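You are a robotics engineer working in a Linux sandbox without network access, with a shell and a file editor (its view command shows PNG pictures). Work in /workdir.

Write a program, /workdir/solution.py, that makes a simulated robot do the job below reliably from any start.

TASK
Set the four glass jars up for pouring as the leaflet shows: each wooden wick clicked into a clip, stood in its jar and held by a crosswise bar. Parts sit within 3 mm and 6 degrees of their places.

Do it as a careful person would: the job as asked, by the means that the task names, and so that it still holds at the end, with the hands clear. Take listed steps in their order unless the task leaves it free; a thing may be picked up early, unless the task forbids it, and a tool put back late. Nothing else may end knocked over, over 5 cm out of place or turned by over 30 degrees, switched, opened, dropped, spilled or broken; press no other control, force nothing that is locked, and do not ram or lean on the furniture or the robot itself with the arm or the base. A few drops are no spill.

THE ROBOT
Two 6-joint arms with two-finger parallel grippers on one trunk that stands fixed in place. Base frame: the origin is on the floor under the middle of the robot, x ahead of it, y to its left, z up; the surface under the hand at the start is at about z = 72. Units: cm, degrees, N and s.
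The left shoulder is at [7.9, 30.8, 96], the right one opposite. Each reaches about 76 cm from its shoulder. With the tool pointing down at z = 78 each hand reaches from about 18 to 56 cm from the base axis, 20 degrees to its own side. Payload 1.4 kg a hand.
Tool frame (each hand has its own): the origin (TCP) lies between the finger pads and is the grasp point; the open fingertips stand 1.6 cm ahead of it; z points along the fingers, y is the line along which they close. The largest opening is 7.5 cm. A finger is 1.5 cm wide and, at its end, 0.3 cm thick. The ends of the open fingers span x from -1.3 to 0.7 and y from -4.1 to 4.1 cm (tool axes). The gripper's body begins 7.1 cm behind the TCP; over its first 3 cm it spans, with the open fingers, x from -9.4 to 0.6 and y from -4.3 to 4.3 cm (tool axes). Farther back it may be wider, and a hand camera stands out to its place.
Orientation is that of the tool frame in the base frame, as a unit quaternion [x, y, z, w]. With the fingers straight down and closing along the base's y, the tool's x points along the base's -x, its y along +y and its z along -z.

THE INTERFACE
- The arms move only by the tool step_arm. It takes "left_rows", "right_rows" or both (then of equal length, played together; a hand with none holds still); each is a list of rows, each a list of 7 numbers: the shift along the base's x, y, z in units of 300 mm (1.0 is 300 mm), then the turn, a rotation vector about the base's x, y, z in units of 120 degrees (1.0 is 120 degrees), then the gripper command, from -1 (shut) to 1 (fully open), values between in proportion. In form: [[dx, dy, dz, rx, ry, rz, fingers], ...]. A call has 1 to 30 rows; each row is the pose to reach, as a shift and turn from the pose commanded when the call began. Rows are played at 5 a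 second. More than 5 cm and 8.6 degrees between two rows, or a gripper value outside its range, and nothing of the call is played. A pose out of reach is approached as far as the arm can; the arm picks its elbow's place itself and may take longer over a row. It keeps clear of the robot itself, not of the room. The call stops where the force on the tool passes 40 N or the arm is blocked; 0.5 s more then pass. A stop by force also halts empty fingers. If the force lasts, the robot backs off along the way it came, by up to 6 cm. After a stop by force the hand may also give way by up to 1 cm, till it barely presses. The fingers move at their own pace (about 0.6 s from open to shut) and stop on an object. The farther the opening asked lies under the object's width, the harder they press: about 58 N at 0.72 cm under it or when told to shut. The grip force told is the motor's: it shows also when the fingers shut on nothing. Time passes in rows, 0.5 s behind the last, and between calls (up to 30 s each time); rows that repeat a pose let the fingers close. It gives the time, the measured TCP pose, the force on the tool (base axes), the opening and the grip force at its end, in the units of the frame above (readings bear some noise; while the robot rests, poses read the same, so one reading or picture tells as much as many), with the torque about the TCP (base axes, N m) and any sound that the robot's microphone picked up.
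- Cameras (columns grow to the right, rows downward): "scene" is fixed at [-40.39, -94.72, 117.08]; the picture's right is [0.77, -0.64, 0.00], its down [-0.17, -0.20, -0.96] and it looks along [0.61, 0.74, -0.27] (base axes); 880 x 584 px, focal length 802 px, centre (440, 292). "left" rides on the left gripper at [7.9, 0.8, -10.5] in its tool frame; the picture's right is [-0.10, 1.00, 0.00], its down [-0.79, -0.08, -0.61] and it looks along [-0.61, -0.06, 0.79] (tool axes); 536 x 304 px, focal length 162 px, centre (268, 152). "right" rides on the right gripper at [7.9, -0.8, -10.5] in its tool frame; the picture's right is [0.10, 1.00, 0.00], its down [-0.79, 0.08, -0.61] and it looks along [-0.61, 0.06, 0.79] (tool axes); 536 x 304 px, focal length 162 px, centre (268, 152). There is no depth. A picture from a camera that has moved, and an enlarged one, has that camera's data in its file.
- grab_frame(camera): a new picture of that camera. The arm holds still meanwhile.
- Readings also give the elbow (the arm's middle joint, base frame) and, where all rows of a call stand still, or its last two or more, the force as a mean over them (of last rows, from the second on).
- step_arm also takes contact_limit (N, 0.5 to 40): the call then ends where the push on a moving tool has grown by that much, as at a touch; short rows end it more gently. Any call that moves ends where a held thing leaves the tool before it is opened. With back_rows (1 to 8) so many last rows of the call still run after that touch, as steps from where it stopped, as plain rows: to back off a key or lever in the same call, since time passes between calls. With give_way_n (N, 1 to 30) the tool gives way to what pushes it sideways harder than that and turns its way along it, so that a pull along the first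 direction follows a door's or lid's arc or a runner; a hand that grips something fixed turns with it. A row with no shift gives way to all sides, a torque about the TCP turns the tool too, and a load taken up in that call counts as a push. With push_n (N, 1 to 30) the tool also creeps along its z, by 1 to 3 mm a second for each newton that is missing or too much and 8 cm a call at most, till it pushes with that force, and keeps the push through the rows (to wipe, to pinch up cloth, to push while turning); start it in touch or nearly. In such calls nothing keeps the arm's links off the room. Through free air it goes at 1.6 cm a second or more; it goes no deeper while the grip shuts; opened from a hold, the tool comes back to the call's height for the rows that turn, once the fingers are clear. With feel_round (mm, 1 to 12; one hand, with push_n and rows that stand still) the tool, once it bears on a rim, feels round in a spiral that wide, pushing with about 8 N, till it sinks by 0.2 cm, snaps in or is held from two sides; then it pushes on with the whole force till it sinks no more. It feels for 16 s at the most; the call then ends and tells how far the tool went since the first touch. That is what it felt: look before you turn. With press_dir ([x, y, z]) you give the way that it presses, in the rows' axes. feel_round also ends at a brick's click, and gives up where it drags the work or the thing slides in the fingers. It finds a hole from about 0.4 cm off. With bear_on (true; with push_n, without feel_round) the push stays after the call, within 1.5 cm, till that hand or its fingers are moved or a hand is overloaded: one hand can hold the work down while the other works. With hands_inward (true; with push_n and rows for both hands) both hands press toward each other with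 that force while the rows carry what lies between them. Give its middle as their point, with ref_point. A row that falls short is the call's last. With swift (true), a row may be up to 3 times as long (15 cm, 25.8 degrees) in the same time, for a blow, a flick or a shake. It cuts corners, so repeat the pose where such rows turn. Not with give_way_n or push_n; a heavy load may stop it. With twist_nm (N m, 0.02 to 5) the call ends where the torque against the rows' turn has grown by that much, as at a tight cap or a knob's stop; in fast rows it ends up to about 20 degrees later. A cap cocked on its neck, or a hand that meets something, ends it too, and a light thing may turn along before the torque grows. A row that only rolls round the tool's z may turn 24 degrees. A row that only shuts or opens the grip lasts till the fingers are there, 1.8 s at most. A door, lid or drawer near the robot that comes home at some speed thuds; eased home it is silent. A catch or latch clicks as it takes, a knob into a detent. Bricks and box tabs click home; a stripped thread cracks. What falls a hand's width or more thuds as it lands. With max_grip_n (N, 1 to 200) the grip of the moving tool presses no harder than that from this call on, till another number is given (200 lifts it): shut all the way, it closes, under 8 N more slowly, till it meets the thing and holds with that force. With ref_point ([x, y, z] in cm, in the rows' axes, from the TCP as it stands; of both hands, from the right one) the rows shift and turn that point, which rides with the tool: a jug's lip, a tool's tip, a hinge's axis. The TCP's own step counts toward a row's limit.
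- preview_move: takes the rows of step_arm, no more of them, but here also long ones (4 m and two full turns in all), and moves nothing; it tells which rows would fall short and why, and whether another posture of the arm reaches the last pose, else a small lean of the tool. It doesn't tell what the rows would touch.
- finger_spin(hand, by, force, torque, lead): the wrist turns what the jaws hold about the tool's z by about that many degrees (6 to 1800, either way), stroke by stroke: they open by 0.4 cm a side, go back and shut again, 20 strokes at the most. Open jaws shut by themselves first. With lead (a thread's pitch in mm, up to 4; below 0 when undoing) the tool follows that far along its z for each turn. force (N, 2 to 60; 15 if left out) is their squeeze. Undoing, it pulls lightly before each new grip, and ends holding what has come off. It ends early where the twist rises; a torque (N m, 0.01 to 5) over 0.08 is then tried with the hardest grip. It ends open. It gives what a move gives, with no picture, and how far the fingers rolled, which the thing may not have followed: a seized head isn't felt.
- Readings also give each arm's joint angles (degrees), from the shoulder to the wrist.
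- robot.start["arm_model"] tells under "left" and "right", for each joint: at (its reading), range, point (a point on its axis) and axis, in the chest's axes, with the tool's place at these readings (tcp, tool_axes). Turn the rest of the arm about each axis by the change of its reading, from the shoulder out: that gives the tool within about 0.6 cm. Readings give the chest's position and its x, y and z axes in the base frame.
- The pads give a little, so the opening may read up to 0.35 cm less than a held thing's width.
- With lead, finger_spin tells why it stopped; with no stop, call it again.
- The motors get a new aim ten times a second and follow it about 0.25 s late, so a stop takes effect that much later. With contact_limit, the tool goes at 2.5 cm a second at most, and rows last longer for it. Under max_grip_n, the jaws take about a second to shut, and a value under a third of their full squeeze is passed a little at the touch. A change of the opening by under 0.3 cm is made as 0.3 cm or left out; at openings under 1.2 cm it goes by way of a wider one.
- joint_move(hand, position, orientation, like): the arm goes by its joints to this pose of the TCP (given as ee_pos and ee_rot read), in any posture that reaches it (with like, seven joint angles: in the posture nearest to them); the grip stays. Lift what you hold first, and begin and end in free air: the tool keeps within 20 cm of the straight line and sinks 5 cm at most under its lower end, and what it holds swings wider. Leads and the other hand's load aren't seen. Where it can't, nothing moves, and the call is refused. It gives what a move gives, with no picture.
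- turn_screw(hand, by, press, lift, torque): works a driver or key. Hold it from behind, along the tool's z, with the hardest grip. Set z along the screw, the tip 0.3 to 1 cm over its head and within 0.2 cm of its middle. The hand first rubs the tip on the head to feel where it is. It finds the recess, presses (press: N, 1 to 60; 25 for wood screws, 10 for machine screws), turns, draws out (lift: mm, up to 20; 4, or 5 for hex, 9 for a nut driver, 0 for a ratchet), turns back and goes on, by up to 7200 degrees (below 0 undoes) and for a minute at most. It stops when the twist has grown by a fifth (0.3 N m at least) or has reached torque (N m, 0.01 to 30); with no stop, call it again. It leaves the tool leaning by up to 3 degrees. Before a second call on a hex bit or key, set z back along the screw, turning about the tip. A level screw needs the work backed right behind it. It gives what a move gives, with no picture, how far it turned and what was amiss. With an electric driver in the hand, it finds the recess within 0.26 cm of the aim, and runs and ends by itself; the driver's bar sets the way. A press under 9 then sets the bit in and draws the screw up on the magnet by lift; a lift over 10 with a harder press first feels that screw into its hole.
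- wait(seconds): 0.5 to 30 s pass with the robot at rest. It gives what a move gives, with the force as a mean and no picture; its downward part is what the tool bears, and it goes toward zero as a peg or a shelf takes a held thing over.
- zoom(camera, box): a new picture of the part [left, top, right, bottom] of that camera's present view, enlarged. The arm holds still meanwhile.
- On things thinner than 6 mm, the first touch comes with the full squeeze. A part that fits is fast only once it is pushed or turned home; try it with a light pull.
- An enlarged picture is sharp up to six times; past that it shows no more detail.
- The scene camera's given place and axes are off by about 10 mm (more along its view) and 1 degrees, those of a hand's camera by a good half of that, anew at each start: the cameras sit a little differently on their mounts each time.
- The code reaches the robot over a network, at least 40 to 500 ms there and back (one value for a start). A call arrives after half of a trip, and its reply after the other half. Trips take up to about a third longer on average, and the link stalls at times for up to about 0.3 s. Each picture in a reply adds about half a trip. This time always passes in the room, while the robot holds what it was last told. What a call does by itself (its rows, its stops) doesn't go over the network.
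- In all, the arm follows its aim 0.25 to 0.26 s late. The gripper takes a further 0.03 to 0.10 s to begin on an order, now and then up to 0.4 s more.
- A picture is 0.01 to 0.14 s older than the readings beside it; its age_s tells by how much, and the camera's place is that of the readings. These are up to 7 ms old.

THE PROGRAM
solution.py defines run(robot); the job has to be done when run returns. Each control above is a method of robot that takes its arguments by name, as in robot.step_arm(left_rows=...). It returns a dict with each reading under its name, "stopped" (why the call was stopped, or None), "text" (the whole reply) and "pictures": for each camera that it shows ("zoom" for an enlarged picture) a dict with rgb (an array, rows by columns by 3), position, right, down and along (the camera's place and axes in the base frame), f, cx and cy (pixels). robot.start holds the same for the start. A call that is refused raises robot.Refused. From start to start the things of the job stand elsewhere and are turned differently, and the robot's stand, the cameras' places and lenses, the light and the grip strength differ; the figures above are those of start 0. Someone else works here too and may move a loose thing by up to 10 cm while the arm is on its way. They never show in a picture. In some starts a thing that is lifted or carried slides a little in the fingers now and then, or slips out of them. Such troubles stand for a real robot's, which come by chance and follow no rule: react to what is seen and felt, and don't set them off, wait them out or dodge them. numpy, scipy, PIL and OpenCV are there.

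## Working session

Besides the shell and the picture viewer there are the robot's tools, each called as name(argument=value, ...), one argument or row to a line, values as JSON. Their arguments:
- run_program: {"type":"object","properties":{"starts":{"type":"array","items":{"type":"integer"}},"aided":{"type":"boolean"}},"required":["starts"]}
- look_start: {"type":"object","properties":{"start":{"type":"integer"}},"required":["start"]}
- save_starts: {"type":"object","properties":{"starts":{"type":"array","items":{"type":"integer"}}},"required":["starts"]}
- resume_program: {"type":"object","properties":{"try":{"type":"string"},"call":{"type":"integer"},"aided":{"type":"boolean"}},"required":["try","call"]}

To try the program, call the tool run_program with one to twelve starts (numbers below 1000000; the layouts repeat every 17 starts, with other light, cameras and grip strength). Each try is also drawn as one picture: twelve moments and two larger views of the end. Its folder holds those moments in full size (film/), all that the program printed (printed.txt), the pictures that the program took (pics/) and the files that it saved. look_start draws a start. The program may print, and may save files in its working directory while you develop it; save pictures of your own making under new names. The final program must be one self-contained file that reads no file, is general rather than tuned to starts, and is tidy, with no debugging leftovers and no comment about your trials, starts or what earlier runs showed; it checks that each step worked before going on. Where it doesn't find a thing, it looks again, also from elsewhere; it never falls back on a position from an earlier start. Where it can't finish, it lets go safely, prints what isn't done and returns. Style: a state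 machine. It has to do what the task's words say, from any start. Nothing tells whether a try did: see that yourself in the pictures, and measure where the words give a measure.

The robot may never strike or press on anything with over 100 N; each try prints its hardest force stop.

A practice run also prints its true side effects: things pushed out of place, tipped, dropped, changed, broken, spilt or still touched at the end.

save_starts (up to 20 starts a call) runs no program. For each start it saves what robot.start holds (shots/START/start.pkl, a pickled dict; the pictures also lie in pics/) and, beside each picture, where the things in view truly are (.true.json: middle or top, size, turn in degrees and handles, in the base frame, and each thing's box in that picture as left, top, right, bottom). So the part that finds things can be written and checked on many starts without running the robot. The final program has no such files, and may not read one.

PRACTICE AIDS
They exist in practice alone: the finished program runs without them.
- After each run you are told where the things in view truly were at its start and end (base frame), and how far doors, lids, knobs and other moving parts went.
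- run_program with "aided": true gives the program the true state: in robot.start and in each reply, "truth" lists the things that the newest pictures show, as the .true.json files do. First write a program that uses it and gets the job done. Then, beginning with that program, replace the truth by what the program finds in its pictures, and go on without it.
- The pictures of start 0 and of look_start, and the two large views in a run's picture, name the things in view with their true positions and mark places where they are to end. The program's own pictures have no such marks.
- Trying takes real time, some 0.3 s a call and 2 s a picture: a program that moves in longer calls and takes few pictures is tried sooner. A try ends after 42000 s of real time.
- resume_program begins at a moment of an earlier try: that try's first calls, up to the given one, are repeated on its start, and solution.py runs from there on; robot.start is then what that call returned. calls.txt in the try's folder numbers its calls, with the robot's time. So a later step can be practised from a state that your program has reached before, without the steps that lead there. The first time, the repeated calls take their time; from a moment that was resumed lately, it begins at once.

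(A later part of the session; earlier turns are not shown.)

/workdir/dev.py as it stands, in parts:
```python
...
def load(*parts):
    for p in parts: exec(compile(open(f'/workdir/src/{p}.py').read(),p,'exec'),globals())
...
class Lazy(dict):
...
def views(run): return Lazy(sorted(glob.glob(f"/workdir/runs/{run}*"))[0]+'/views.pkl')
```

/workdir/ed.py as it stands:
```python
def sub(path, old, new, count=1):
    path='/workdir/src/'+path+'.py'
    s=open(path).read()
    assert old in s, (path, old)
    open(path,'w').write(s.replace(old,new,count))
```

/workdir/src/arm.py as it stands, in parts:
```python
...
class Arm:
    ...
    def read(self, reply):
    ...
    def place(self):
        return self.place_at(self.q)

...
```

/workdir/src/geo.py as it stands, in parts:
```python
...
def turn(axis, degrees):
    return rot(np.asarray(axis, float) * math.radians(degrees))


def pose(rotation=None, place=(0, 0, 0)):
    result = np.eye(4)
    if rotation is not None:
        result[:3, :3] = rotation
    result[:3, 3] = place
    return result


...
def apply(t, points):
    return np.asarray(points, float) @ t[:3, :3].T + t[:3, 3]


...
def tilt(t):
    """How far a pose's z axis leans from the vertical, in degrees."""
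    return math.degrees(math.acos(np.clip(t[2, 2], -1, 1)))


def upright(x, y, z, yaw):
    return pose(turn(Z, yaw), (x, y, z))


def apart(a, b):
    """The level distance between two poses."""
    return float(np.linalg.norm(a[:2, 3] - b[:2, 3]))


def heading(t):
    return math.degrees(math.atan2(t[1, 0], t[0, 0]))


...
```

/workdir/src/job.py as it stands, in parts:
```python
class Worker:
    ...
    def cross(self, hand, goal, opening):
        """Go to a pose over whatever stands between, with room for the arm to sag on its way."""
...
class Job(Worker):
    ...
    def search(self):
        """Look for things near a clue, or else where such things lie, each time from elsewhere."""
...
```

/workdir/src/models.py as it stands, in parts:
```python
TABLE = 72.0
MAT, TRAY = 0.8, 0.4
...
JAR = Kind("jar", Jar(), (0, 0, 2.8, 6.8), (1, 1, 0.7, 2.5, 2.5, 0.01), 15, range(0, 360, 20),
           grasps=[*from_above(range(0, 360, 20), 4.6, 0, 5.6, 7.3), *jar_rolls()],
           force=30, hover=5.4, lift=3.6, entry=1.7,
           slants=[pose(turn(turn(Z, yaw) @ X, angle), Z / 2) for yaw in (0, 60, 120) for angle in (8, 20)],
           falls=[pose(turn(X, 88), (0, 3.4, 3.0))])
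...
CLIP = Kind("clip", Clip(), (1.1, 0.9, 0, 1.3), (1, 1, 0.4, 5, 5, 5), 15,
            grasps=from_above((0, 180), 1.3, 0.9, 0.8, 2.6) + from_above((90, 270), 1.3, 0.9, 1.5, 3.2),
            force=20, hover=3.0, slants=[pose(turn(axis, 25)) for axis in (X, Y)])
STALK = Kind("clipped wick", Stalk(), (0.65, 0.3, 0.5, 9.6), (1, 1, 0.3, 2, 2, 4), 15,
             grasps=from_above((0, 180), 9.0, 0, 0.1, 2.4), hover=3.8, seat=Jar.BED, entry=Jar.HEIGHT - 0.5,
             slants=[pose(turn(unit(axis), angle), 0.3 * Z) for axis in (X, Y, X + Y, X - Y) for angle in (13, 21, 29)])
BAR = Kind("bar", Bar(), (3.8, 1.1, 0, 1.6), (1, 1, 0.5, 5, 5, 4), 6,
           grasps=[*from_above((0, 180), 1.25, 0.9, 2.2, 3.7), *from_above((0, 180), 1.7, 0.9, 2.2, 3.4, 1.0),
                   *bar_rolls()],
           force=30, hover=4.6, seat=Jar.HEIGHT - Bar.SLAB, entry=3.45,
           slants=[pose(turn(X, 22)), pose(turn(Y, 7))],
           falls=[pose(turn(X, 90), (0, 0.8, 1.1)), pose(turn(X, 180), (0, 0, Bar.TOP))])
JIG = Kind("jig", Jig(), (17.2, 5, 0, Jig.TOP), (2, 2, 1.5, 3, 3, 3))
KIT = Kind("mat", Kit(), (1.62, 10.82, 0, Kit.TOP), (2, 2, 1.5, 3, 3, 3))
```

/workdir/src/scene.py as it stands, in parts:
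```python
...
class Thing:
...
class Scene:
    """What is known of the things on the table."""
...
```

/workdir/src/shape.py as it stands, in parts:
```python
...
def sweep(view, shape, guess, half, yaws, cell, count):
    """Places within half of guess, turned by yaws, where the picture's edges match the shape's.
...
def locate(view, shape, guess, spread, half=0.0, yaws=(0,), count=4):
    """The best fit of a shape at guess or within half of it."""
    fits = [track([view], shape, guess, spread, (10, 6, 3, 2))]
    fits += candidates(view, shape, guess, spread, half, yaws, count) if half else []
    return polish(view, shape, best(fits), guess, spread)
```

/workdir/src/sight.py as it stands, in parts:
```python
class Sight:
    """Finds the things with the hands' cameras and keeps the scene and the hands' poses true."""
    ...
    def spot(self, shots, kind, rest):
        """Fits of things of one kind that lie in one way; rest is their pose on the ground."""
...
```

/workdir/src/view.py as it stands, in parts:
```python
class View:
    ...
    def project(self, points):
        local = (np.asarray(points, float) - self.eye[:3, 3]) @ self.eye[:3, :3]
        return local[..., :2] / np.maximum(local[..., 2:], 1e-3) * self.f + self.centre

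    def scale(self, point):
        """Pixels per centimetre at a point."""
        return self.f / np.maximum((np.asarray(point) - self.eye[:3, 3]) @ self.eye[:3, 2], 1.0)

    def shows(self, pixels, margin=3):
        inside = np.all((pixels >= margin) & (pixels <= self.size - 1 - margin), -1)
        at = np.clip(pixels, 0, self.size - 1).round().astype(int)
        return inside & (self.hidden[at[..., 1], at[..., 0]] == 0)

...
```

```bash
cd /workdir && ls runs/044_start146 | head -5; head -c 1500 runs/044_start146/dbg.txt; echo; grep -E "scan|survey centre|== search|chosen|TROUBLE|find clip|relay" runs/044_start146/dbg.txt | cut -c1-190 | head -150
```

```text
calls.txt
d001.jpg
d002.jpg
d003.jpg
d004.jpg
[0 c0] == explore 0
[0 c1]   miss [-0.03 -0.3  -0.57 -0.3   0.05 -0.5 ] [ 1. -1.  1.  1. -1.  1.] [0.32 0.07 0.32] [-0.4  0.6  0.5]
[0 c2] rough calibration left 0.85 [ 1.41  0.87 -1.32 -0.02 -0.05 -0.27]
[0 c5] calibrate left 0.8 [ 1.39  0.88 -1.28  0.    0.17 -0.21]
[1 c6] discover jig 0.75 354 [ 45.89   6.92  71.92  -0.93  -0.35 -92.94] [0.39 0.57 0.61 0.75]
[1 c7]   miss [-0.14 -0.22  0.72 -0.36 -0.2  -0.57] [ 1.  1. -1.  1.  1.  1.] [-0.11 -0.11 -0.18] [-3.  -0.5 -3.1]
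[1 c8] rough calibration right 0.81 [ 0.78 -0.22 -0.34 -0.02 -0.09  0.03]
[1 c11] calibrate right 0.75 [ 0.73 -0.15 -0.15  0.12  0.06  0.23]
[2 c12] discover mat 0.66 214 [ 53.64 -23.85  71.14   0.26   1.03   1.  ] [0.37 0.48 0.5  0.66]
[2 c12] travel left [27. 42. 98.  0.  0. 30.] height 98.0 q [-30.   3. 103.  74.  89.  -0.]
[2 c13]   miss [ 0.23 -0.59  0.2  -0.25  0.32  0.39] [-1. -1.  1. -1. -1. -1.] [ 0.02 -0.03  0.14] [ 1.7 -0.9  1.2]
[2 c13] travel right [ 41.57 -23.66  94.62   0.     0.     0.  ] height 94.62 q [ 9. 31. 74. 76. 89.  9.]
[2 c14]   miss [-0.   -1.36  2.29 -1.29  0.54  0.36] [-1.  1. -1. -1. -1. -1.] [-0.37 -0.19 -0.13] [-6.5 -0.2 -3.7]
[3 c15] anchor right mat 0.65 225 [-0.01  0.24 -0.32 -0.24 -0.44 -0.27] fix [ 0.    0.    0.45 -0.85  0.63  0.  ]
[3 c15] before [ 45.72   7.39  72.     0.     0.   -92.94] [ 54.16 -23.98  72.     0.     0.     0.99]
[4 c16] tie 0.75 [ 1.    1.2  -0.03  0.43 -0.68  4.61]
[4 c16] swing [ 1.98 -2.06  0.    0.    0.    3.66] left over [-0.    0.01 -0.13]

[9 c21] survey centre [ 42.66 -24.18  72.  ]
[9 c21] scan bar 0.77 [ 39.81 -21.75  72.8    0.09   0.01   0.33]
[9 c21] scan bar 0.74 [ 33.68 -12.91  72.    -0.1   -0.17  62.44]
[9 c21] scan bar 0.69 [ 39.01 -37.64  72.26  19.67   5.47  15.65]
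[9 c21] scan bar 0.67 [  39.83  -27.16   72.8    -0.01   -0.   -179.86]
[10 c21] scan clip 0.66 [ 47.77 -16.49  73.54   1.04  -0.71  -0.09]
[10 c21] scan clip 0.63 [ 50.06 -28.01  73.7   -0.11  -0.15 146.  ]
[10 c21] scan clip 0.62 [ 47.73 -21.78  73.64   0.72  -0.57  -0.01]
[11 c21] == search 11.3
[17 c29] survey centre [47.04 38.23 72.  ]
[17 c29] scan jar 0.87 [41.86 43.78 72.37  0.18 -0.16 -0.  ]
[17 c29] scan jar 0.85 [41.89 34.53 72.33  0.12 -0.17 -0.  ]
[17 c29] scan jar 0.82 [51.14 34.55 72.35  0.02 -0.34 -0.  ]
[17 c29] scan jar 0.82 [51.13 43.8  72.36  0.2  -0.5  -0.  ]
[18 c29] chosen 3 left jar [51.14 34.55 72.35  0.02 -0.34 -0.  ] lean 28.0
[29 c55] == search 62.9
[35 c62] survey centre [47.04 38.23 72.  ]
[35 c62] scan jar 0.86 [41.9  43.77 72.29  0.14 -0.32 -0.  ]
[35 c62] scan jar 0.85 [41.92 34.51 72.25  0.01 -0.28 -0.  ]
[35 c62] scan jar 0.82 [51.17 43.78 72.3   0.09 -0.54 -0.  ]
[36 c62] chosen 2 left jar [41.92 34.51 72.25  0.01 -0.28 -0.  ] lean 20.0
[48 c90] == search 105.4
[54 c97] survey centre [47.04 38.23 72.  ]
[54 c97] scan jar 0.87 [41.92 43.76 72.24  0.08 -0.32 -0.  ]
[54 c97] scan jar 0.83 [51.2  43.77 72.26  0.06 -0.64 -0.  ]
[55 c97] chosen 1 left jar [51.2  43.77 72.26  0.06 -0.64 -0.  ] lean 20.0
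[67 c125] == search 146.4
[73 c132] survey centre [47.04 38.23 72.  ]
[73 c132] scan jar 0.87 [41.94 43.75 72.2   0.03 -0.48 -0.  ]
[74 c132] chosen 0 left jar [41.94 43.75 72.2   0.03 -0.48 -0.  ] lean 20.0
[85 c156] chosen 0 right wick [ 54.13 -16.31  72.8    0.     0.     0.2 ] lean 20.0
[96 c178] find clip 0.7 0 [ 0.31  0.13 -0.74 -0.84  0.6   0.58] at [ 48.08 -16.36  72.8    0.21  -0.09   0.49]
[99 c182] find clip 0.68 0 [ 0.02 -0.15  0.    0.04 -0.04 -0.37] at [ 48.1  -16.51  72.8    0.25  -0.14   0.12]
[100 c184] find clip 0.68 0 [ 0.05 -0.02  0.   -0.01  0.    0.05] at [ 48.15 -16.53  72.8    0.24  -0.14   0.17]
[101 c186] find clip 0.7 0 [-0.04  0.09  0.    0.01 -0.01  0.57] at [ 48.11 -16.44  72.8    0.25  -0.14   0.74]
[102 c187] find clip 0.71 0 [-0.01  0.   -0.    0.    0.01 -0.03] at [ 48.1  -16.44  72.8    0.25  -0.13   0.71]
[103 c192] find clip 0.71 0 [ 0.05  0.    0.    0.03 -0.01 -0.09] at [ 48.15 -16.44  72.8    0.28  -0.15   0.62]
[104 c194] find clip 0.72 0 [-0.13 -0.04 -0.    0.01  0.08  0.12] at [ 48.02 -16.48  72.8    0.29  -0.07   0.74]
[107 c199] relaying 0.32
[113 c209] TROUBLE the clipped wick does not come down on the table
[117 c215] relaying 0.32
[123 c227] find clipped wick 0.69 0 [ 0.07  0.03 -0.11  0.11  0.78  0.31] at [34.81  3.92 72.    0.1   0.14 60.91]
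[123 c227] chosen 0 left clipped wick [34.81  3.92 72.    0.1   0.14 60.91] lean 20.0
[125 c231] find clipped wick 0.65 0 [-0.07 -0.07 -0.   -0.13 -0.17 -0.95] at [34.74  3.85 72.   -0.03 -0.03 59.96]
[126 c233] find clipped wick 0.71 0 [ 0.02 -0.01  0.    0.02 -0.07  0.28] at [34.76  3.84 72.   -0.   -0.1  60.24]
[127 c235] find clipped wick 0.72 0 [-0.06  0.02  0.   -0.08  0.07 -0.08] at [34.7   3.86 72.   -0.08 -0.03 60.16]
[144 c275] find clipped wick 0.64 0 [-0.    0.04 -0.1  -0.17 -0.12  0.11] at [  47.     20.51   73.55    0.02    0.02 -179.29]
[144 c275] chosen 1 right wick [ 54.15 -21.71  72.8    0.     0.     0.2 ] lean 20.0
[154 c292] find clip 0.7 0 [ 0.4  -0.   -0.84 -0.48  0.51  0.61] at [ 48.13 -21.78  72.8    0.24  -0.06   0.61]
[157 c296] find clip 0.68 178 [-0.06 -0.07  0.15  0.5   0.09 -0.19] at [ 48.07 -21.84  72.95   0.74   0.03   0.42]
[158 c298] find clip 0.7 172 [ 0.   -0.03  0.01  0.01  0.04 -0.04] at [ 48.07 -21.87  72.96   0.75   0.06   0.37]
[159 c300] find clip 0.67 0 [ 0.05  0.12 -0.16 -0.53 -0.16  0.42] at [ 48.12 -21.75  72.8    0.22  -0.1    0.79]
[160 c301] find clip 0.67 0 [ 0.   -0.   -0.    0.01 -0.    0.05] at [ 48.12 -21.75  72.8    0.23  -0.1    0.84]
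[161 c306] find clip 0.7 166 [-0.04 -0.01  0.17  0.46  0.15 -0.3 ] at [ 48.08 -21.76  72.97   0.69   0.05   0.54]
[162 c308] find clip 0.69 0 [-0.3   0.07 -0.17 -0.44  0.02  0.76] at [ 47.77 -21.7   72.8    0.25   0.08   1.29]
[163 c310] find clip 0.68 165 [-0.18 -0.06  0.17  0.5   0.02  0.44] at [ 47.6  -21.76  72.97   0.74   0.1    1.74]
[164 c312] find clip 0.68 156 [-0.01  0.12  0.01 -0.16  0.06  0.72] at [ 47.59 -21.64  72.98   0.59   0.17   2.46]
[165 c313] find clip 0.69 154 [-0.   -0.    0.   -0.03  0.05 -0.02] at [ 47.58 -21.64  72.98   0.56   0.22   2.44]
[166 c316] find clip 0.69 163 [ 0.04  0.04  0.    0.13 -0.1  -0.42] at [ 47.62 -21.6   72.98   0.69   0.11   2.02]
[167 c318] find clip 0.76 0 [ 0.11  0.04 -0.18 -0.35 -0.15  0.24] at [ 47.73 -21.56  72.8    0.33  -0.04   2.26]
[168 c320] find clip 0.7 187 [ 0.05 -0.03  0.15  0.42  0.12  0.22] at [ 47.78 -21.59  72.96   0.75   0.08   2.48]
[169 c322] find clip 0.69 179 [-0.04  0.07  0.    0.    0.06  0.16] at [ 47.74 -21.52  72.96   0.75   0.15   2.65]
[170 c324] find clip 0.72 153 [-0.02  0.08  0.02 -0.06  0.    0.52] at [ 47.72 -21.43  72.97   0.69   0.16   3.17]
[171 c325] find clip 0.72 155 [ 0.01  0.   -0.01  0.02 -0.02 -0.  ] at [ 47.72 -21.43  72.96   0.71   0.13   3.17]
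[172 c328] find clip 0.72 162 [ 0.02  0.   -0.01 -0.   -0.02  0.01] at [ 47.75 -21.43  72.96   0.7    0.11   3.18]
[173 c330] find clip 0.76 0 [-0.15 -0.01 -0.16 -0.44 -0.06 -0.28] at [ 47.6  -21.43  72.8    0.26   0.05   2.89]
[176 c339] relaying 0.33
[183 c353] find clipped wick 0.71 0 [ 0.1   0.04 -0.13 -0.35  0.72  0.47] at [34.77  4.08 72.    0.13  0.17 60.41]
[183 c353] chosen 1 left clipped wick [34.77  4.08 72.    0.13  0.17 60.41] lean 20.0
[185 c358] find clipped wick 0.73 0 [-0.12 -0.05 -0.   -0.18 -0.26 -0.88] at [34.65  4.03 72.   -0.05 -0.09 59.53]
[186 c360] find clipped wick 0.73 0 [-0.   -0.08  0.   -0.05 -0.06  0.27] at [34.64  3.95 72.   -0.09 -0.15 59.8 ]
[187 c362] find clipped wick 0.76 0 [-0.06 -0.02  0.   -0.05 -0.   -0.15] at [34.59  3.92 72.   -0.14 -0.15 59.65]
[188 c365] find clipped wick 0.76 0 [-0.01  0.    0.    0.04  0.01 -0.03] at [34.58  3.93 72.   -0.1  -0.14 59.62]
[205 c398] find clipped wick 0.65 0 [-0.01  0.09 -0.07  0.29  0.17  0.18] at [  47.11   12.28   73.55    0.28    0.02 -179.26]
[205 c398] chosen 2 right wick [ 54.17 -27.11  72.8    0.     0.     0.2 ] lean 28.0
[218 c427] find clip 0.7 0 [ 0.5  -0.07 -0.89 -0.05  0.14 -0.07] at [ 50.55 -28.08  72.8   -0.16  -0.01 -34.08]
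[221 c431] find clip 0.7 0 [ 0.01 -0.2   0.   -0.11 -0.05 -0.29] at [ 50.56 -28.27  72.8   -0.27  -0.06 -34.37]
[222 c434] find clip 0.7 0 [0.03 0.   0.   0.01 0.02 0.08] at [ 50.59 -28.27  72.8   -0.25  -0.04 -34.28]
[223 c436] find clip 0.75 0 [-0.01  0.09 -0.   -0.03  0.06  0.18] at [ 50.58 -28.18  72.8   -0.29   0.02 -34.1 ]
[224 c437] find clip 0.74 0 [-0.   -0.    0.   -0.03 -0.01  0.05] at [ 50.58 -28.18  72.8   -0.31   0.01 -34.05]
[225 c440] find clip 0.75 0 [ 0.07 -0.   -0.    0.    0.   -0.07] at [ 50.65 -28.19  72.8   -0.31   0.01 -34.12]
[226 c442] find clip 0.78 0 [-0.26 -0.14 -0.    0.02  0.13  0.18] at [ 50.39 -28.33  72.8   -0.29   0.14 -33.94]
[243 c486] find clipped wick 0.63 0 [-0.09 -0.   -0.14  0.09 -0.19 -0.1 ] at [47.26  4.07 73.55  0.29 -0.21  0.56]
[243 c486] == search 575.5
[249 c493] survey centre [ 42.66 -24.45  72.  ]
[250 c493] == search 579.1
[256 c500] survey centre [42.13 -7.46 72.  ]
[257 c500] == search 583.5
[263 c508] survey centre [43.49  6.26 72.  ]
[264 c508] == search 592.5
[270 c516] survey centre [ 44.16 -21.85  72.  ]
[271 c516] == search 601.8
[277 c523] survey centre [39.14 -9.48 72.  ]
[278 c523] == search 606.7
[284 c531] survey centre [46.9   6.86 72.  ]
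[285 c531] == search 615.4
[291 c539] survey centre [ 40.66 -20.98  72.  ]
[292 c539] == search 624.3
[298 c546] survey centre [ 42.21 -12.05  72.  ]
[299 c546] == search 628.4
[305 c554] survey centre [46.2 10.8 72. ]
[306 c554] == search 637.2
[312 c562] survey centre [ 38.66 -24.45  72.  ]
[313 c562] == search 646.2
[319 c569] survey centre [ 45.97 -10.68  72.  ]
[320 c569] == search 650.6
[326 c577] survey centre [42.44 12.17 72.  ]
[327 c577] == search 660.1
[333 c585] survey centre [ 40.66 -27.91  72.  ]
[333 c585] scan clip 0.61 [ 49.16 -36.22  72.65  21.54  -2.45 -98.31]
[334 c585] chosen 3 right clip [ 49.16 -36.22  72.65  21.54  -2.45 -98.31] lean 20.0
[336 c588] find clip 0.65 199 [0.07 0.05 0.06 1.11 1.75 2.29] at [ 49.23 -36.17  72.71  22.61   0.05 -96.8 ]
[337 c590] find clip 0.64 199 [-0.02 -0.08 -0.08  0.74 -0.07 -0.  ] at [ 49.21 -36.25  72.63  23.29  -0.01 -96.81]
[338 c592] find clip 0.65 199 [ 0.04  0.17 -0.03  1.2  -0.09  0.27] at [ 49.25 -36.08  72.61  24.38   0.02 -96.56]
[339 c595] find clip 0.66 200 [-0.01 -0.03 -0.01 -0.02 -0.01 -0.04] at [ 49.24 -36.11  72.6   24.36  -0.   -96.59]
[340 c598] relaying 1.81
[346 c610] find clip 0.66 0 [ 0.03  0.08 -0.07  0.22 -0.16  0.17] at [ 45.16 -17.41  72.81   0.04  -0.2  -29.63]
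[346 c610] chosen 3 right wick [ 54.19 -32.51  72.8    0.     0.     0.2 ] lean 20.0
[357 c628] find clip 0.71 0 [-0.1  -0.02 -0.    0.08  0.04  0.3 ] at [ 45.06 -17.43  72.8    0.12  -0.16 -29.34]
[360 c632] find clip 0.68 0 [-0.03 -0.04  0.    0.03 -0.13 -0.23] at [ 45.03 -17.48  72.8    0.16  -0.29 -29.56]
[361 c637] find clip 0.69 0 [ 0.03 -0.08  0.   -0.    0.01 -0.1 ] at [ 45.07 -17.56  72.8    0.16  -0.27 -29.66]
[362 c642] find clip 0.7 0 [-0.02 -0.03 -0.   -0.01  0.02 -0.02] at [ 45.04 -17.59  72.8    0.15  -0.25 -29.69]
[363 c644] find clip 0.7 0 [-0.01  0.09  0.   -0.03  0.02  0.76] at [ 45.03 -17.5   72.8    0.12  -0.23 -28.93]
[364 c645] find clip 0.7 0 [ 0.    0.    0.    0.01 -0.01  0.03] at [ 45.03 -17.5   72.8    0.12  -0.24 -28.89]
[365 c648] find clip 0.7 0 [ 0.05 -0.08 -0.    0.03 -0.   -0.14] at [ 45.09 -17.58  72.8    0.15  -0.24 -29.04]
[366 c650] find clip 0.71 0 [-0.46  0.01 -0.   -0.    0.21 -0.13] at [ 44.63 -17.57  72.8    0.15  -0.04 -29.17]
[367 c652] find clip 0.69 0 [-0.21 -0.06  0.   -0.04 -0.2   0.37] at [ 44.42 -17.63  72.8    0.11  -0.23 -28.8 ]
[368 c654] find clip 0.7 0 [-0.04 -0.04 -0.    0.04 -0.02  0.68] at [ 44.38 -17.67  72.8    0.16  -0.26 -28.12]
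[369 c655] find clip 0.71 0 [-0.    0.   -0.    0.01  0.    0.01] at [ 44.38 -17.67  72.8    0.17  -0.25 -28.1 ]
[370 c660] find clip 0.69 0 [ 0.1  -0.1   0.   -0.05  0.02 -0.09] at [ 44.47 -17.77  72.8    0.12  -0.23 -28.19]
[371 c662] find clip 0.77 0 [-0.17 -0.23 -0.   -0.09  0.15 -0.09] at [ 44.3  -18.    72.8    0.03  -0.08 -28.29]
[372 c664] find clip 0.65 0 [ 0.12 -0.12  0.    0.13 -0.15  0.22] at [ 44.42 -18.12  72.8    0.17  -0.24 -28.06]
[373 c668] find clip 0.7 0 [-0.01  0.02  0.   -0.02  0.    0.05] at [ 44.41 -18.1   72.8    0.14  -0.23 -28.01]
[374 c670] find clip 0.71 0 [-0.01 -0.04  0.   -0.01 -0.    0.43] at [ 44.4  -18.14  72.8    0.13  -0.24 -27.58]
[375 c671] find clip 0.72 0 [-0.    0.   -0.   -0.   -0.    0.09] at [ 44.4  -18.14  72.8    0.13  -0.24 -27.49]
[376 c676] find clip 0.71 0 [ 0.02 -0.01  0.    0.02  0.01  0.05] at [ 44.42 -18.15  72.8    0.15  -0.23 -27.44]
[377 c678] find clip 0.74 0 [-0.3  -0.13 -0.   -0.11  0.16  0.01] at [ 44.11 -18.28  72.8    0.05  -0.07 -27.43]
[392 c710] find clipped wick 0.62 0 [ 0.04 -0.07 -0.07 -0.36  0.33 -0.34] at [47.29 -4.05 73.55 -0.45  0.33  0.54]
[392 c710] chosen 0 left bar [ 33.68 -12.91  72.    -0.1   -0.17  62.44] lean 20.0
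[399 c725] find clipped wick 0.66 0 [-0.02 -0.01  0.    0.18  0.08  0.06] at [  46.99   20.5    73.55    0.2     0.1  -179.23]
[407 c742] find clipped wick 0.53 0 [ 0.01 -0.   -0.   -0.17 -0.05  0.02] at [  47.     20.5    73.55    0.04    0.06 -179.21]
[408 c743] chosen 1 right bar [ 39.81 -21.75  72.8    0.09   0.01   0.33] lean 12.0
[413 c754] relaying 0.37
[420 c768] chosen 1 left bar [34.27  3.72 72.    0.08  0.03 91.13] lean 20.0
[426 c780] find clipped wick 0.66 0 [ 0.02 -0.01  0.    0.04 -0.09  0.04] at [  47.13   12.27   73.55    0.32   -0.07 -179.22]
[434 c797] find clipped wick 0.56 0 [-0.04  0.02  0.   -0.25  0.38 -0.26] at [  47.09   12.3    73.55    0.08    0.31 -179.48]
[435 c798] chosen 2 right bar [ 39.01 -37.64  72.26  19.67   5.47  15.65] lean 28.0
[442 c812] find clipped wick 0.63 0 [-0.01  0.    0.   -0.41  0.23  0.38] at [47.25  4.07 73.55 -0.12  0.03  0.94]
[451 c831] find clipped wick 0.56 0 [ 0.01 -0.01 -0.   -0.16  0.14  0.45] at [47.27  4.07 73.55 -0.27  0.16  1.39]
[452 c832] chosen 3 right bar [  39.83  -27.16   72.8    -0.01   -0.   -179.86] lean 12.0
```

```bash
cd /workdir && cat dm.py; python3 dm.py 044_start146 5,6,7,8,9,245,246,247,248,249,266,267,268,269,270,329,330,331,332,333 5
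```

```text
import sys,glob,cv2,numpy as np
# dm.py run first last [cols] : montage of debug pictures
d=glob.glob(f'/workdir/runs/{sys.argv[1]}*')[0]; ns=[]
for a in sys.argv[2].split(','):
    p=[int(x) for x in a.split('-')]; ns+=list(range(p[0],p[-1]+1))
cols=int(sys.argv[3]) if len(sys.argv)>3 else 3
ims=[cv2.imread(f'{d}/d{n:03d}.jpg') for n in ns]; ims=[cv2.resize(i,(536,304)) for i in ims if i is not None]
while len(ims)%cols: ims.append(np.zeros_like(ims[0]))
cv2.imwrite('/workdir/v/m.jpg',np.vstack([np.hstack(ims[i:i+cols]) for i in range(0,len(ims),cols)]),[1,90])
```

View /workdir/v/m.jpg

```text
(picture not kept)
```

```bash
cd /workdir && cat > t146b.py <<'EOF'
from dev import *
import time,re
def pz(t): return np.r_[t[:3,3],np.degrees(np.cross(Z,t[:3,2])[:2]),heading(t)]
def shots(vs,c): return [(v,m,h) for v,(m,h) in zip(vs,[(c+(x,y,0),(7,10)) for x in (-6,6) for y in (-9,9)]+[(c,(14,20))])]
d=glob.glob(f'runs/{sys.argv[1]}*')[0]; V=views(sys.argv[1])
log=open(d+'/dbg.txt').read()
cs=[(int(n),np.array([float(x) for x in m.split()])) for n,m in re.findall(r'\[(\d+) c\d+\] survey centre \[(.*)\]',log)]
sc=Scene(); c=cs[0][1]
aft=[np.array([float(x) for x in m.split()]) for m in re.findall(r'\[([^\[\]]*)\]',re.search(r'after (.*)',log).group(1))]
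sc.jig=Thing(JIG,upright(*aft[0][:3],aft[0][5])); sc.kit=Thing(KIT,upright(*aft[1][:3],aft[1][5]))
S=Sight(sc)
true=pose(turn(X,-24.4)@turn(Z,-96.6),(49.24,-36.11,72.6))
print(pz(true))
for n,c in cs:
    if c[1]>-15: continue
    vs=[V[k][0] for k in range(n-4,n+1)]; sh=shots(vs,c)
    print('survey',n,c)
    for view,middle,half in sh:
        if not view.shows(view.project(apply(true,CLIP.shape.corners))).all(): continue
        f=locate(view,CLIP.shape,true,CLIP.spread,1.5,(-8,0,8))
        print('   true fit %.2f'%f.score,pz(f.place),'scale %.1f'%float(view.scale(true[:3,3])))
        for name,rest in [('flat',np.eye(4))]+[('slant',s) for s in CLIP.slants]:
            guess=upright(*middle[:2],TABLE+MAT/2,0)@rest
            cell=1.2*max(CLIP.shape.cell,1.2/float(view.scale(apply(guess,CLIP.shape.middle))))
            r=sweep(view,CLIP.shape,guess,half,range(0,180 if name=='flat' else 360,15),cell,30)
            print('      ',name,'top %.2f 8th %.2f'%(r[0].score,r[7].score),[(i,round(float(x.score),2),round(heading(x.place))) for i,x in enumerate(r) if apart(x.place,f.place)<1.2][:3])
    t=time.time(); fits=S.spot(sh,CLIP,np.eye(4)); print('   spot %.1fs'%(time.time()-t),[(round(f.score,2),pz(f.place)[:2].round(1).tolist()) for f in fits])
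EOF
python3 t146b.py 044_start146
```

```text
[ 49.24 -36.11  72.6  -23.67   0.   -97.24]
survey 9 [ 42.66 -24.18  72.  ]
   true fit 0.38 [ 49.54 -36.55  72.58 -22.57  -1.39 -96.92] scale 14.8
       flat top 0.50 8th 0.26 [(1, 0.34, 75), (17, 0.23, 75), (18, 0.23, 90)]
       slant top 0.40 8th 0.29 [(2, 0.34, 60), (3, 0.32, 75), (5, 0.29, -105)]
       slant top 0.46 8th 0.33 [(1, 0.46, -90), (21, 0.24, 60), (23, 0.24, 90)]
   true fit 0.39 [  49.16  -36.29   72.54  -23.67    4.58 -108.46] scale 7.9
       flat top 0.45 8th 0.33 [(11, 0.31, 75)]
       slant top 0.40 8th 0.32 [(18, 0.29, -105)]
       slant top 0.41 8th 0.33 []Traceback (most recent call last):
  File "/workdir/t146b.py", line 27, in <module>
    t=time.time(); fits=S.spot(sh,CLIP,np.eye(4)); print('   spot %.1fs'%(time.time()-t),[(round(f.score,2),pz(f.place)[:2].round(1).tolist()) for f in fits])
                        ~~~~~~^^^^^^^^^^^^^^^^^^^
  File "sight", line 237, in spot
  File "sight", line 121, in flatten
NameError: name 'pz' is not defined
```

```bash
cd /workdir && echo 'def pz(t): return np.r_[t[:3,3],np.degrees(np.cross(Z,t[:3,2])[:2]),heading(t)]' >> dev.py && sed -i 's/turn(X,-24.4)/turn(X,25.2)/' t146b.py && python3 t146b.py 044_start146
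```

```text
[ 49.24 -36.11  72.6   24.4    0.   -97.29]
survey 9 [ 42.66 -24.18  72.  ]
   true fit 0.58 [ 49.07 -36.09  72.84  22.57  -1.29 -98.33] scale 14.8
       flat top 0.50 8th 0.26 [(1, 0.34, 75), (17, 0.23, 75), (18, 0.23, 90)]
       slant top 0.40 8th 0.29 [(2, 0.34, 60), (3, 0.32, 75), (5, 0.29, -105)]
       slant top 0.46 8th 0.33 [(1, 0.46, -90), (21, 0.24, 60), (23, 0.24, 90)]
   true fit 0.54 [ 49.12 -36.1   72.7   22.9   -2.38 -98.32] scale 7.9
       flat top 0.45 8th 0.33 [(11, 0.31, 75)]
       slant top 0.40 8th 0.32 [(18, 0.29, -105)]
       slant top 0.41 8th 0.33 []
   spot 2.7s [(np.float64(0.66), [47.8, -16.5]), (np.float64(0.66), [47.8, -16.5]), (np.float64(0.64), [48.1, -16.3]), (np.float64(0.63), [48.1, -16.3]), (np.float64(0.63), [50.1, -28.0]), (np.float64(0.63), [50.1, -28.0]), (np.float64(0.62), [47.7, -21.8]), (np.float64(0.62), [47.7, -21.8]), (np.float64(0.58), [48.1, -21.7]), (np.float64(0.57), [48.1, -21.7])]
survey 249 [ 42.66 -24.45  72.  ]
   true fit 0.59 [ 49.   -36.17  72.79  22.42  -1.49 -97.59] scale 14.8
       flat top 0.35 8th 0.25 [(2, 0.3, 75), (17, 0.22, 75)]
       slant top 0.31 8th 0.27 [(0, 0.31, 60), (2, 0.29, -105), (3, 0.29, 75)]
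       slant top 0.48 8th 0.28 [(0, 0.48, -90)]
   true fit 0.55 [ 49.05 -36.16  72.74  22.9   -2.24 -98.3 ] scale 7.4
       flat top 0.32 8th 0.30 [(6, 0.3, 75)]
       slant top 0.39 8th 0.32 []
       slant top 0.37 8th 0.32 [(1, 0.36, -105)]
   spot 1.2s []
survey 270 [ 44.16 -21.85  72.  ]
   true fit 0.59 [ 49.1  -36.04  72.82  21.98  -1.21 -97.39] scale 12.7
       flat top 0.35 8th 0.25 []
       slant top 0.29 8th 0.25 []
       slant top 0.33 8th 0.27 []
   true fit 0.58 [ 49.07 -36.01  72.88  22.37  -0.94 -97.41] scale 15.1
       flat top 0.34 8th 0.27 [(2, 0.32, 75), (5, 0.29, 75)]
       slant top 0.31 8th 0.27 [(1, 0.3, 75), (3, 0.29, 60), (7, 0.27, -90)]
       slant top 0.49 8th 0.29 [(0, 0.49, -90), (14, 0.27, 90), (18, 0.26, 75)]
   true fit 0.55 [ 49.15 -36.15  72.64  22.74  -2.09 -97.36] scale 7.4
       flat top 0.38 8th 0.28 [(17, 0.26, 75)]
       slant top 0.34 8th 0.29 []
       slant top 0.37 8th 0.32 []
   spot 1.7s []
survey 291 [ 40.66 -20.98  72.  ]
   true fit 0.55 [ 49.01 -36.04  72.88  21.88  -1.28 -97.45] scale 14.1
       flat top 0.34 8th 0.26 [(2, 0.32, 75)]
       slant top 0.33 8th 0.26 [(2, 0.28, 60), (4, 0.28, 75), (5, 0.26, -90)]
       slant top 0.48 8th 0.27 [(0, 0.48, -90), (10, 0.25, 90), (12, 0.25, 165)]
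   true fit 0.51 [ 49.13 -36.12  72.69  21.88  -1.8  -96.88] scale 7.3
       flat top 0.34 8th 0.29 [(1, 0.33, 75)]
       slant top 0.33 8th 0.30 [(17, 0.28, 60), (25, 0.27, -105)]
       slant top 0.37 8th 0.32 [(11, 0.31, -90), (27, 0.28, 75)]
   spot 1.3s []
survey 312 [ 38.66 -24.45  72.  ]
   spot 1.6s []
survey 333 [ 40.66 -27.91  72.  ]
   true fit 0.61 [ 49.08 -36.18  72.79  22.42  -1.49 -97.42] scale 13.7
       flat top 0.37 8th 0.27 [(2, 0.35, 75)]
       slant top 0.38 8th 0.28 [(2, 0.35, 60), (4, 0.32, -105), (9, 0.26, -105)]
       slant top 0.46 8th 0.28 [(0, 0.46, -90), (18, 0.25, 45), (21, 0.25, 75)]
   true fit 0.56 [ 49.14 -36.2   72.61  22.73  -2.36 -98.  ] scale 7.9
       flat top 0.39 8th 0.32 [(1, 0.38, 75)]
       slant top 0.40 8th 0.32 [(2, 0.35, -105), (11, 0.31, 75)]
       slant top 0.41 8th 0.33 [(11, 0.32, -90)]
   spot 1.5s [(np.float64(0.61), [49.2, -36.2]), (np.float64(0.61), [49.2, -36.2])]
```

```bash
cd /workdir && python3 - <<'EOF'
from ed import sub
sub('sight','''yaws = range(0, 360 if tilt(rest) > 45 else 1 if kind is JAR else 180, kind.step)''','''yaws = range(0, 360 if tilt(rest) > 4 else 1 if kind is JAR else 180, kind.step)''')
EOF
cat > t_fp.py <<'EOF'
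from dev import *
import time,re
from multiprocessing import Pool
def shots(vs,c): return [(v,m,h) for v,(m,h) in zip(vs,[(c+(x,y,0),(7,10)) for x in (-6,6) for y in (-9,9)]+[(c,(14,20))])]
def one(d):
    V=Lazy(d+'/views.pkl'); log=open(d+'/dbg.txt').read(); out=[]
    cs=[(int(n),np.array([float(x) for x in m.split()])) for n,m in re.findall(r'\[(\d+) c\d+\] survey centre \[(.*)\]',log)]
    aft=[np.array([float(x) for x in m.split()]) for m in re.findall(r'\[([^\[\]]*)\]',re.search(r'after (.*)',log).group(1))]
    sc=Scene(); sc.jig=Thing(JIG,upright(*aft[0][:3],aft[0][5])); sc.kit=Thing(KIT,upright(*aft[1][:3],aft[1][5])); S=Sight(sc)
    S.doubt0=S.doubt; S.doubt=lambda k,p:S.doubt0(k,p)-0.1
    for j,(n,c) in enumerate(cs):
        if c[1]>25 or (j and not ALL): continue
        sh=shots([V[k][0] for k in range(n-4,n+1)],c)
        for kind in (CLIP,BAR,STALK):
            found=[]; t=time.time()
            for i,rest in enumerate([np.eye(4),*kind.slants[:3]]):
                for f in S.spot(sh,kind,rest):
                    if all(apart(f.place,o.place)>1.8 for _,o in found): found.append((i,f))
            out.append('%s %d %s %.0fs '%(d[5:],n,kind.name,time.time()-t)+' '.join('%s%.2f(%.0f,%.0f,t%d)'%('' if i==0 else 'S%d:'%i,f.score-S.doubt0(kind,f.place),*f.place[:2,3],tilt(f.place)) for i,f in found))
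    return out
ALL=sys.argv[1]=='all'
ds=[d for r in sys.argv[2:] for d in sorted(glob.glob(f'runs/{r}*')) if os.path.exists(d+'/views.pkl')]
with Pool(min(os.cpu_count(),6)) as p:
    for o in p.imap(one,ds): print('\n'.join(o),flush=True)
EOF
nproc; OMP_NUM_THREADS=1 timeout 560 python3 t_fp.py first 042 041_start12 2>&1 | cut -c1-220
```

```text
2
042_start128 9 clip 16s 0.67(45,-13,t1) 0.64(43,-6,t0) 0.62(37,-28,t0) 0.57(43,-17,t0)
042_start128 9 bar 15s 0.77(35,-6,t10) 0.70(35,-17,t0) 0.68(31,-12,t2) 0.54(28,-26,t0) 0.51(31,-7,t1) 0.46(31,-17,t0) S1:0.54(34,-24,t19) S1:0.49(35,-8,t13)
042_start128 9 clipped wick 61s S1:0.49(45,-12,t13)
042_start129 9 clip 7s 0.71(48,-16,t0) 0.71(48,-22,t0) 0.71(51,-28,t0) 0.52(50,-37,t1)
042_start129 9 bar 11s 0.80(40,-22,t0) 0.80(34,-13,t2) 0.77(40,-27,t0) 0.75(39,-38,t22) 0.47(38,-30,t8)
042_start129 9 clipped wick 50s 0.62(51,-28,t25) 0.61(48,-22,t30) 0.51(48,-16,t0)
042_start130 9 clip 13s 0.68(42,-5,t0) 0.67(41,-20,t0) 0.66(41,-17,t0) 0.64(41,-12,t0)
042_start130 9 bar 10s 0.80(33,-6,t10) 0.79(33,-12,t0) 0.75(33,-27,t4) 0.73(33,-17,t0) 0.48(31,-9,t4)
042_start130 9 clipped wick 35s 0.51(43,-5,t0) S3:0.49(42,-20,t28)
042_start131 9 clip 9s 0.69(46,-5,t0) 0.67(43,-1,t0) 0.66(43,4,t0) 0.62(47,-19,t0)
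042_start131 9 bar 11s 0.78(35,-1,t0) 0.77(35,-7,t0) 0.75(28,6,t0) 0.67(40,-14,t4)
042_start131 9 clipped wick 54s 0.46(43,4,t0) S1:0.61(46,-5,t30)
042_start132 9 clip 9s 0.70(52,-33,t0) 0.68(52,-17,t0) 0.68(52,-22,t0) 0.67(52,-28,t0)
042_start132 9 bar 10s 0.81(44,-22,t0) 0.76(47,-34,t5) 0.73(44,-27,t0) 0.68(44,-17,t0) 0.50(42,-20,t8) S1:0.51(42,-35,t21)
042_start132 9 clipped wick 38s 0.51(52,-33,t0) 0.50(52,-17,t0) 0.48(52,-28,t0) 0.47(52,-22,t0)
042_start133 9 clip 12s 0.71(52,-23,t1) 0.69(53,-14,t0) 0.67(46,-38,t0) 0.65(53,-27,t0)
042_start133 9 bar 14s 0.77(45,-22,t0) 0.76(41,-16,t12) 0.69(43,-33,t0) 0.66(45,-27,t0) S1:0.48(43,-27,t12)
042_start133 9 clipped wick 39s 0.48(52,-15,t0) S3:0.48(52,-23,t31)
042_start134 11 clip 8s 0.70(49,-5,t0) 0.69(48,-29,t0) 0.68(55,-10,t0) 0.64(51,-17,t0)
042_start134 11 bar 12s 0.79(45,-11,t0) 0.78(41,-6,t11) 0.75(45,-17,t0) 0.67(41,-25,t5) S1:0.52(43,-5,t21)
042_start134 11 clipped wick 40s S1:0.61(56,-10,t29)
042_start135 9 clip 10s 0.75(50,-2,t0) 0.71(53,-7,t0) 0.67(53,-12,t0) 0.67(48,-17,t0)
042_start135 9 bar 11s 0.80(45,-7,t0) 0.79(44,-1,t0) 0.78(45,-12,t0) 0.69(43,-22,t5) 0.49(44,-14,t8)
042_start135 9 clipped wick 46s 0.49(53,-7,t0) 0.47(53,-12,t0) 0.46(50,-2,t0)
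042_start136 10 clip 13s 0.65(43,-12,t1) 0.63(43,-27,t1) 0.59(43,-17,t1) 0.58(43,-22,t0)
042_start136 10 bar 10s 0.74(35,-17,t0) 0.74(35,-30,t0) 0.72(28,-7,t0) 0.69(35,-22,t0) S1:0.47(33,-10,t19)
042_start136 10 clipped wick 34s 
042_start137 9 clip 7s 0.76(55,-26,t1) 0.74(53,-15,t0) 0.72(49,-22,t0) 0.66(59,-37,t0)
042_start137 9 bar 13s 0.79(45,-27,t0) 0.76(41,-14,t6) 0.74(40,-22,t3) 0.66(43,-37,t90)
042_start137 9 clipped wick 65s 0.53(59,-37,t0) 0.52(54,-15,t0) 0.51(49,-22,t0) 0.49(55,-26,t1)
042_start138 10 clip 8s 0.74(47,-15,t0) 0.72(47,-21,t0) 0.70(47,-26,t0) 0.68(52,-39,t0) 0.49(53,-33,t0) S1:0.48(56,-13,t24)
042_start138 10 bar 11s 0.80(39,-20,t2) 0.78(39,-26,t2) 0.78(39,-31,t2) 0.77(39,-15,t0) 0.48(37,-18,t3)
042_start138 10 clipped wick 44s 0.66(48,-21,t20) 0.60(47,-26,t21) 0.50(47,-15,t0) 0.46(52,-39,t0)
042_start139 9 clip 6s 0.76(39,-24,t0) 0.74(38,-17,t0) 0.73(40,-13,t0) 0.71(36,-33,t0)
042_start139 9 bar 11s 0.80(30,-17,t0) 0.78(29,-22,t0) 0.78(30,-11,t10) 0.71(26,-29,t2) 0.47(27,-14,t3) 0.46(27,-19,t2)
042_start139 9 clipped wick 46s 0.65(40,-25,t28) 0.64(38,-17,t20) 0.51(46,-10,t0) 0.50(36,-33,t0) 0.47(40,-13,t0)
041_start120 9 clip 6s 0.81(53,-15,t0) 0.78(49,-22,t0) 0.74(55,-26,t1) 0.68(59,-37,t0)
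041_start120 9 bar 12s 0.80(41,-14,t6) 0.80(40,-22,t3) 0.75(45,-27,t0) 0.66(42,-37,t89)
041_start120 9 clipped wick 55s 0.61(53,-15,t30) 0.56(60,-38,t1) 0.51(49,-22,t0) 0.47(54,-26,t0)
041_start121 9 clip 9s 0.75(47,-15,t0) 0.73(47,-21,t0) 0.70(47,-26,t0) 0.66(52,-39,t0) S2:0.47(54,-41,t22)
041_start121 9 bar 11s 0.81(39,-26,t0) 0.81(39,-20,t0) 0.79(39,-15,t0) 0.76(39,-31,t0) 0.52(38,-18,t6)
041_start121 9 clipped wick 52s 0.63(47,-21,t22) 0.62(47,-26,t22) 0.51(47,-15,t0) 0.48(52,-39,t0)
041_start122 9 clip 11s 0.69(40,-24,t0) 0.68(38,-17,t1) 0.67(36,-33,t0) 0.64(40,-13,t0)
041_start122 9 bar 11s 0.81(30,-11,t10) 0.78(30,-17,t0) 0.72(30,-22,t0) 0.69(27,-29,t4) 0.47(27,-14,t3)
041_start122 9 clipped wick 54s 0.61(40,-24,t28) 0.48(36,-33,t0) 0.46(38,-17,t0)
```

```bash
cd /workdir && ls shots | tr '\n' ' '; python3 - <<'EOF'
from dev import *
for s in range(17):
    T={}
    for f in glob.glob(f'shots/{s}/pics/*.true.json'):
        for t in json.load(open(f))['things']: T[(t['name'],tuple(t['centre']))]=t
    if s==0: print([ (k[0]) for k in T]); print([t for t in T.values() if 'clip' in t['name']][0])
    W=np.array([t['centre'] for t in T.values() if 'wick' in t['name'] and 'clip' not in t['name'] and 'bar' not in t['name'] and 'rack' not in t['name']])
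    M=[t for t in T.values() if 'mat' in t['name']]
    print(s,len(W),[(t['name'],t['centre']) for t in M],[t['centre'] for t in T.values() if 'clip' in t['name']])
EOF
```

```text
0 1 10 11 12 13 14 15 16 17 18 19 2 20 21 22 23 24 25 26 27 28 29 3 30 31 32 33 4 5 6 7 8 9 ['pouring jig', 'glass jar', 'wick clip', 'centring bar', 'glass jar', 'wick clip', 'centring bar', 'glass jar', 'wick clip', 'centring bar', 'glass jar', 'wick clip', 'centring bar', 'wooden wick', 'wooden wick', 'wooden wick']
{'name': 'wick clip', 'centre': [43.0, -11.4, 73.4], 'size': [2.2, 1.8, 1.3], 'yaw': 0.0, 'tilt': 0, 'foot_top_z': [72.8, 74.1], 'box': [0, 119, 8, 127]}
0 3 [] [[43.0, -11.4, 73.4], [43.0, -16.8, 73.4], [43.0, -22.2, 73.4], [43.0, -27.6, 73.4]]
1 3 [] [[52.6, -15.4, 73.4], [48.6, -22.3, 73.4], [53.9, -26.1, 73.4], [58.7, -37.3, 72.6]]
2 3 [] [[47.1, -15.6, 73.4], [47.0, -21.0, 73.4], [46.9, -26.4, 73.4], [51.8, -39.3, 72.6]]
3 3 [] [[40.1, -12.9, 73.4], [38.0, -16.8, 73.4], [39.8, -24.5, 73.4], [36.1, -32.6, 72.6]]
4 3 [] [[48.8, -14.5, 73.4], [46.7, -20.9, 73.4], [46.4, -26.3, 73.4], [47.0, -32.7, 73.4]]
5 3 [] [[46.2, 5.0, 73.4], [50.3, -0.8, 73.4], [47.4, -8.6, 73.4], [50.7, -17.9, 72.6]]
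6 3 [] [[46.4, 0.6, 73.4], [46.4, -8.4, 73.4], [48.0, -12.2, 73.4], [44.1, -24.3, 72.6]]
7 3 [] [[48.0, -11.4, 73.4], [48.0, -16.8, 73.4], [48.0, -22.2, 73.4], [49.7, -32.3, 72.6]]
8 3 [] [[48.0, -9.4, 73.4], [46.0, -15.4, 73.4], [48.0, -22.2, 73.4], [38.2, -34.6, 72.6]]
9 3 [] [[43.0, -6.4, 73.4], [44.2, -12.9, 73.4], [43.0, -17.2, 73.4], [36.6, -28.6, 72.6]]
10 3 [] [[48.0, -16.4, 73.4], [48.0, -21.8, 73.4], [50.4, -28.2, 73.4], [49.0, -36.6, 73.1]]
11 3 [] [[42.9, -5.3, 73.4], [41.3, -11.7, 73.4], [41.4, -17.1, 73.4], [41.7, -20.6, 73.4]]
12 3 [] [[43.0, 3.6, 73.4], [43.0, -1.8, 73.4], [45.4, -5.1, 73.4], [46.3, -19.5, 72.6]]
13 3 [] [[51.6, -16.6, 73.4], [51.6, -22.0, 73.4], [51.6, -27.4, 73.4], [51.6, -32.8, 73.4]]
14 3 [] [[52.8, -14.3, 73.4], [51.7, -23.0, 73.4], [53.0, -27.2, 73.4], [45.7, -38.1, 72.6]]
15 3 [] [[49.2, -5.2, 73.4], [55.5, -11.0, 73.4], [51.0, -17.3, 73.4], [47.3, -29.5, 72.6]]
16 3 [] [[50.3, -1.7, 73.4], [53.0, -6.8, 73.4], [53.0, -12.2, 73.4], [48.1, -17.6, 73.4]]
```

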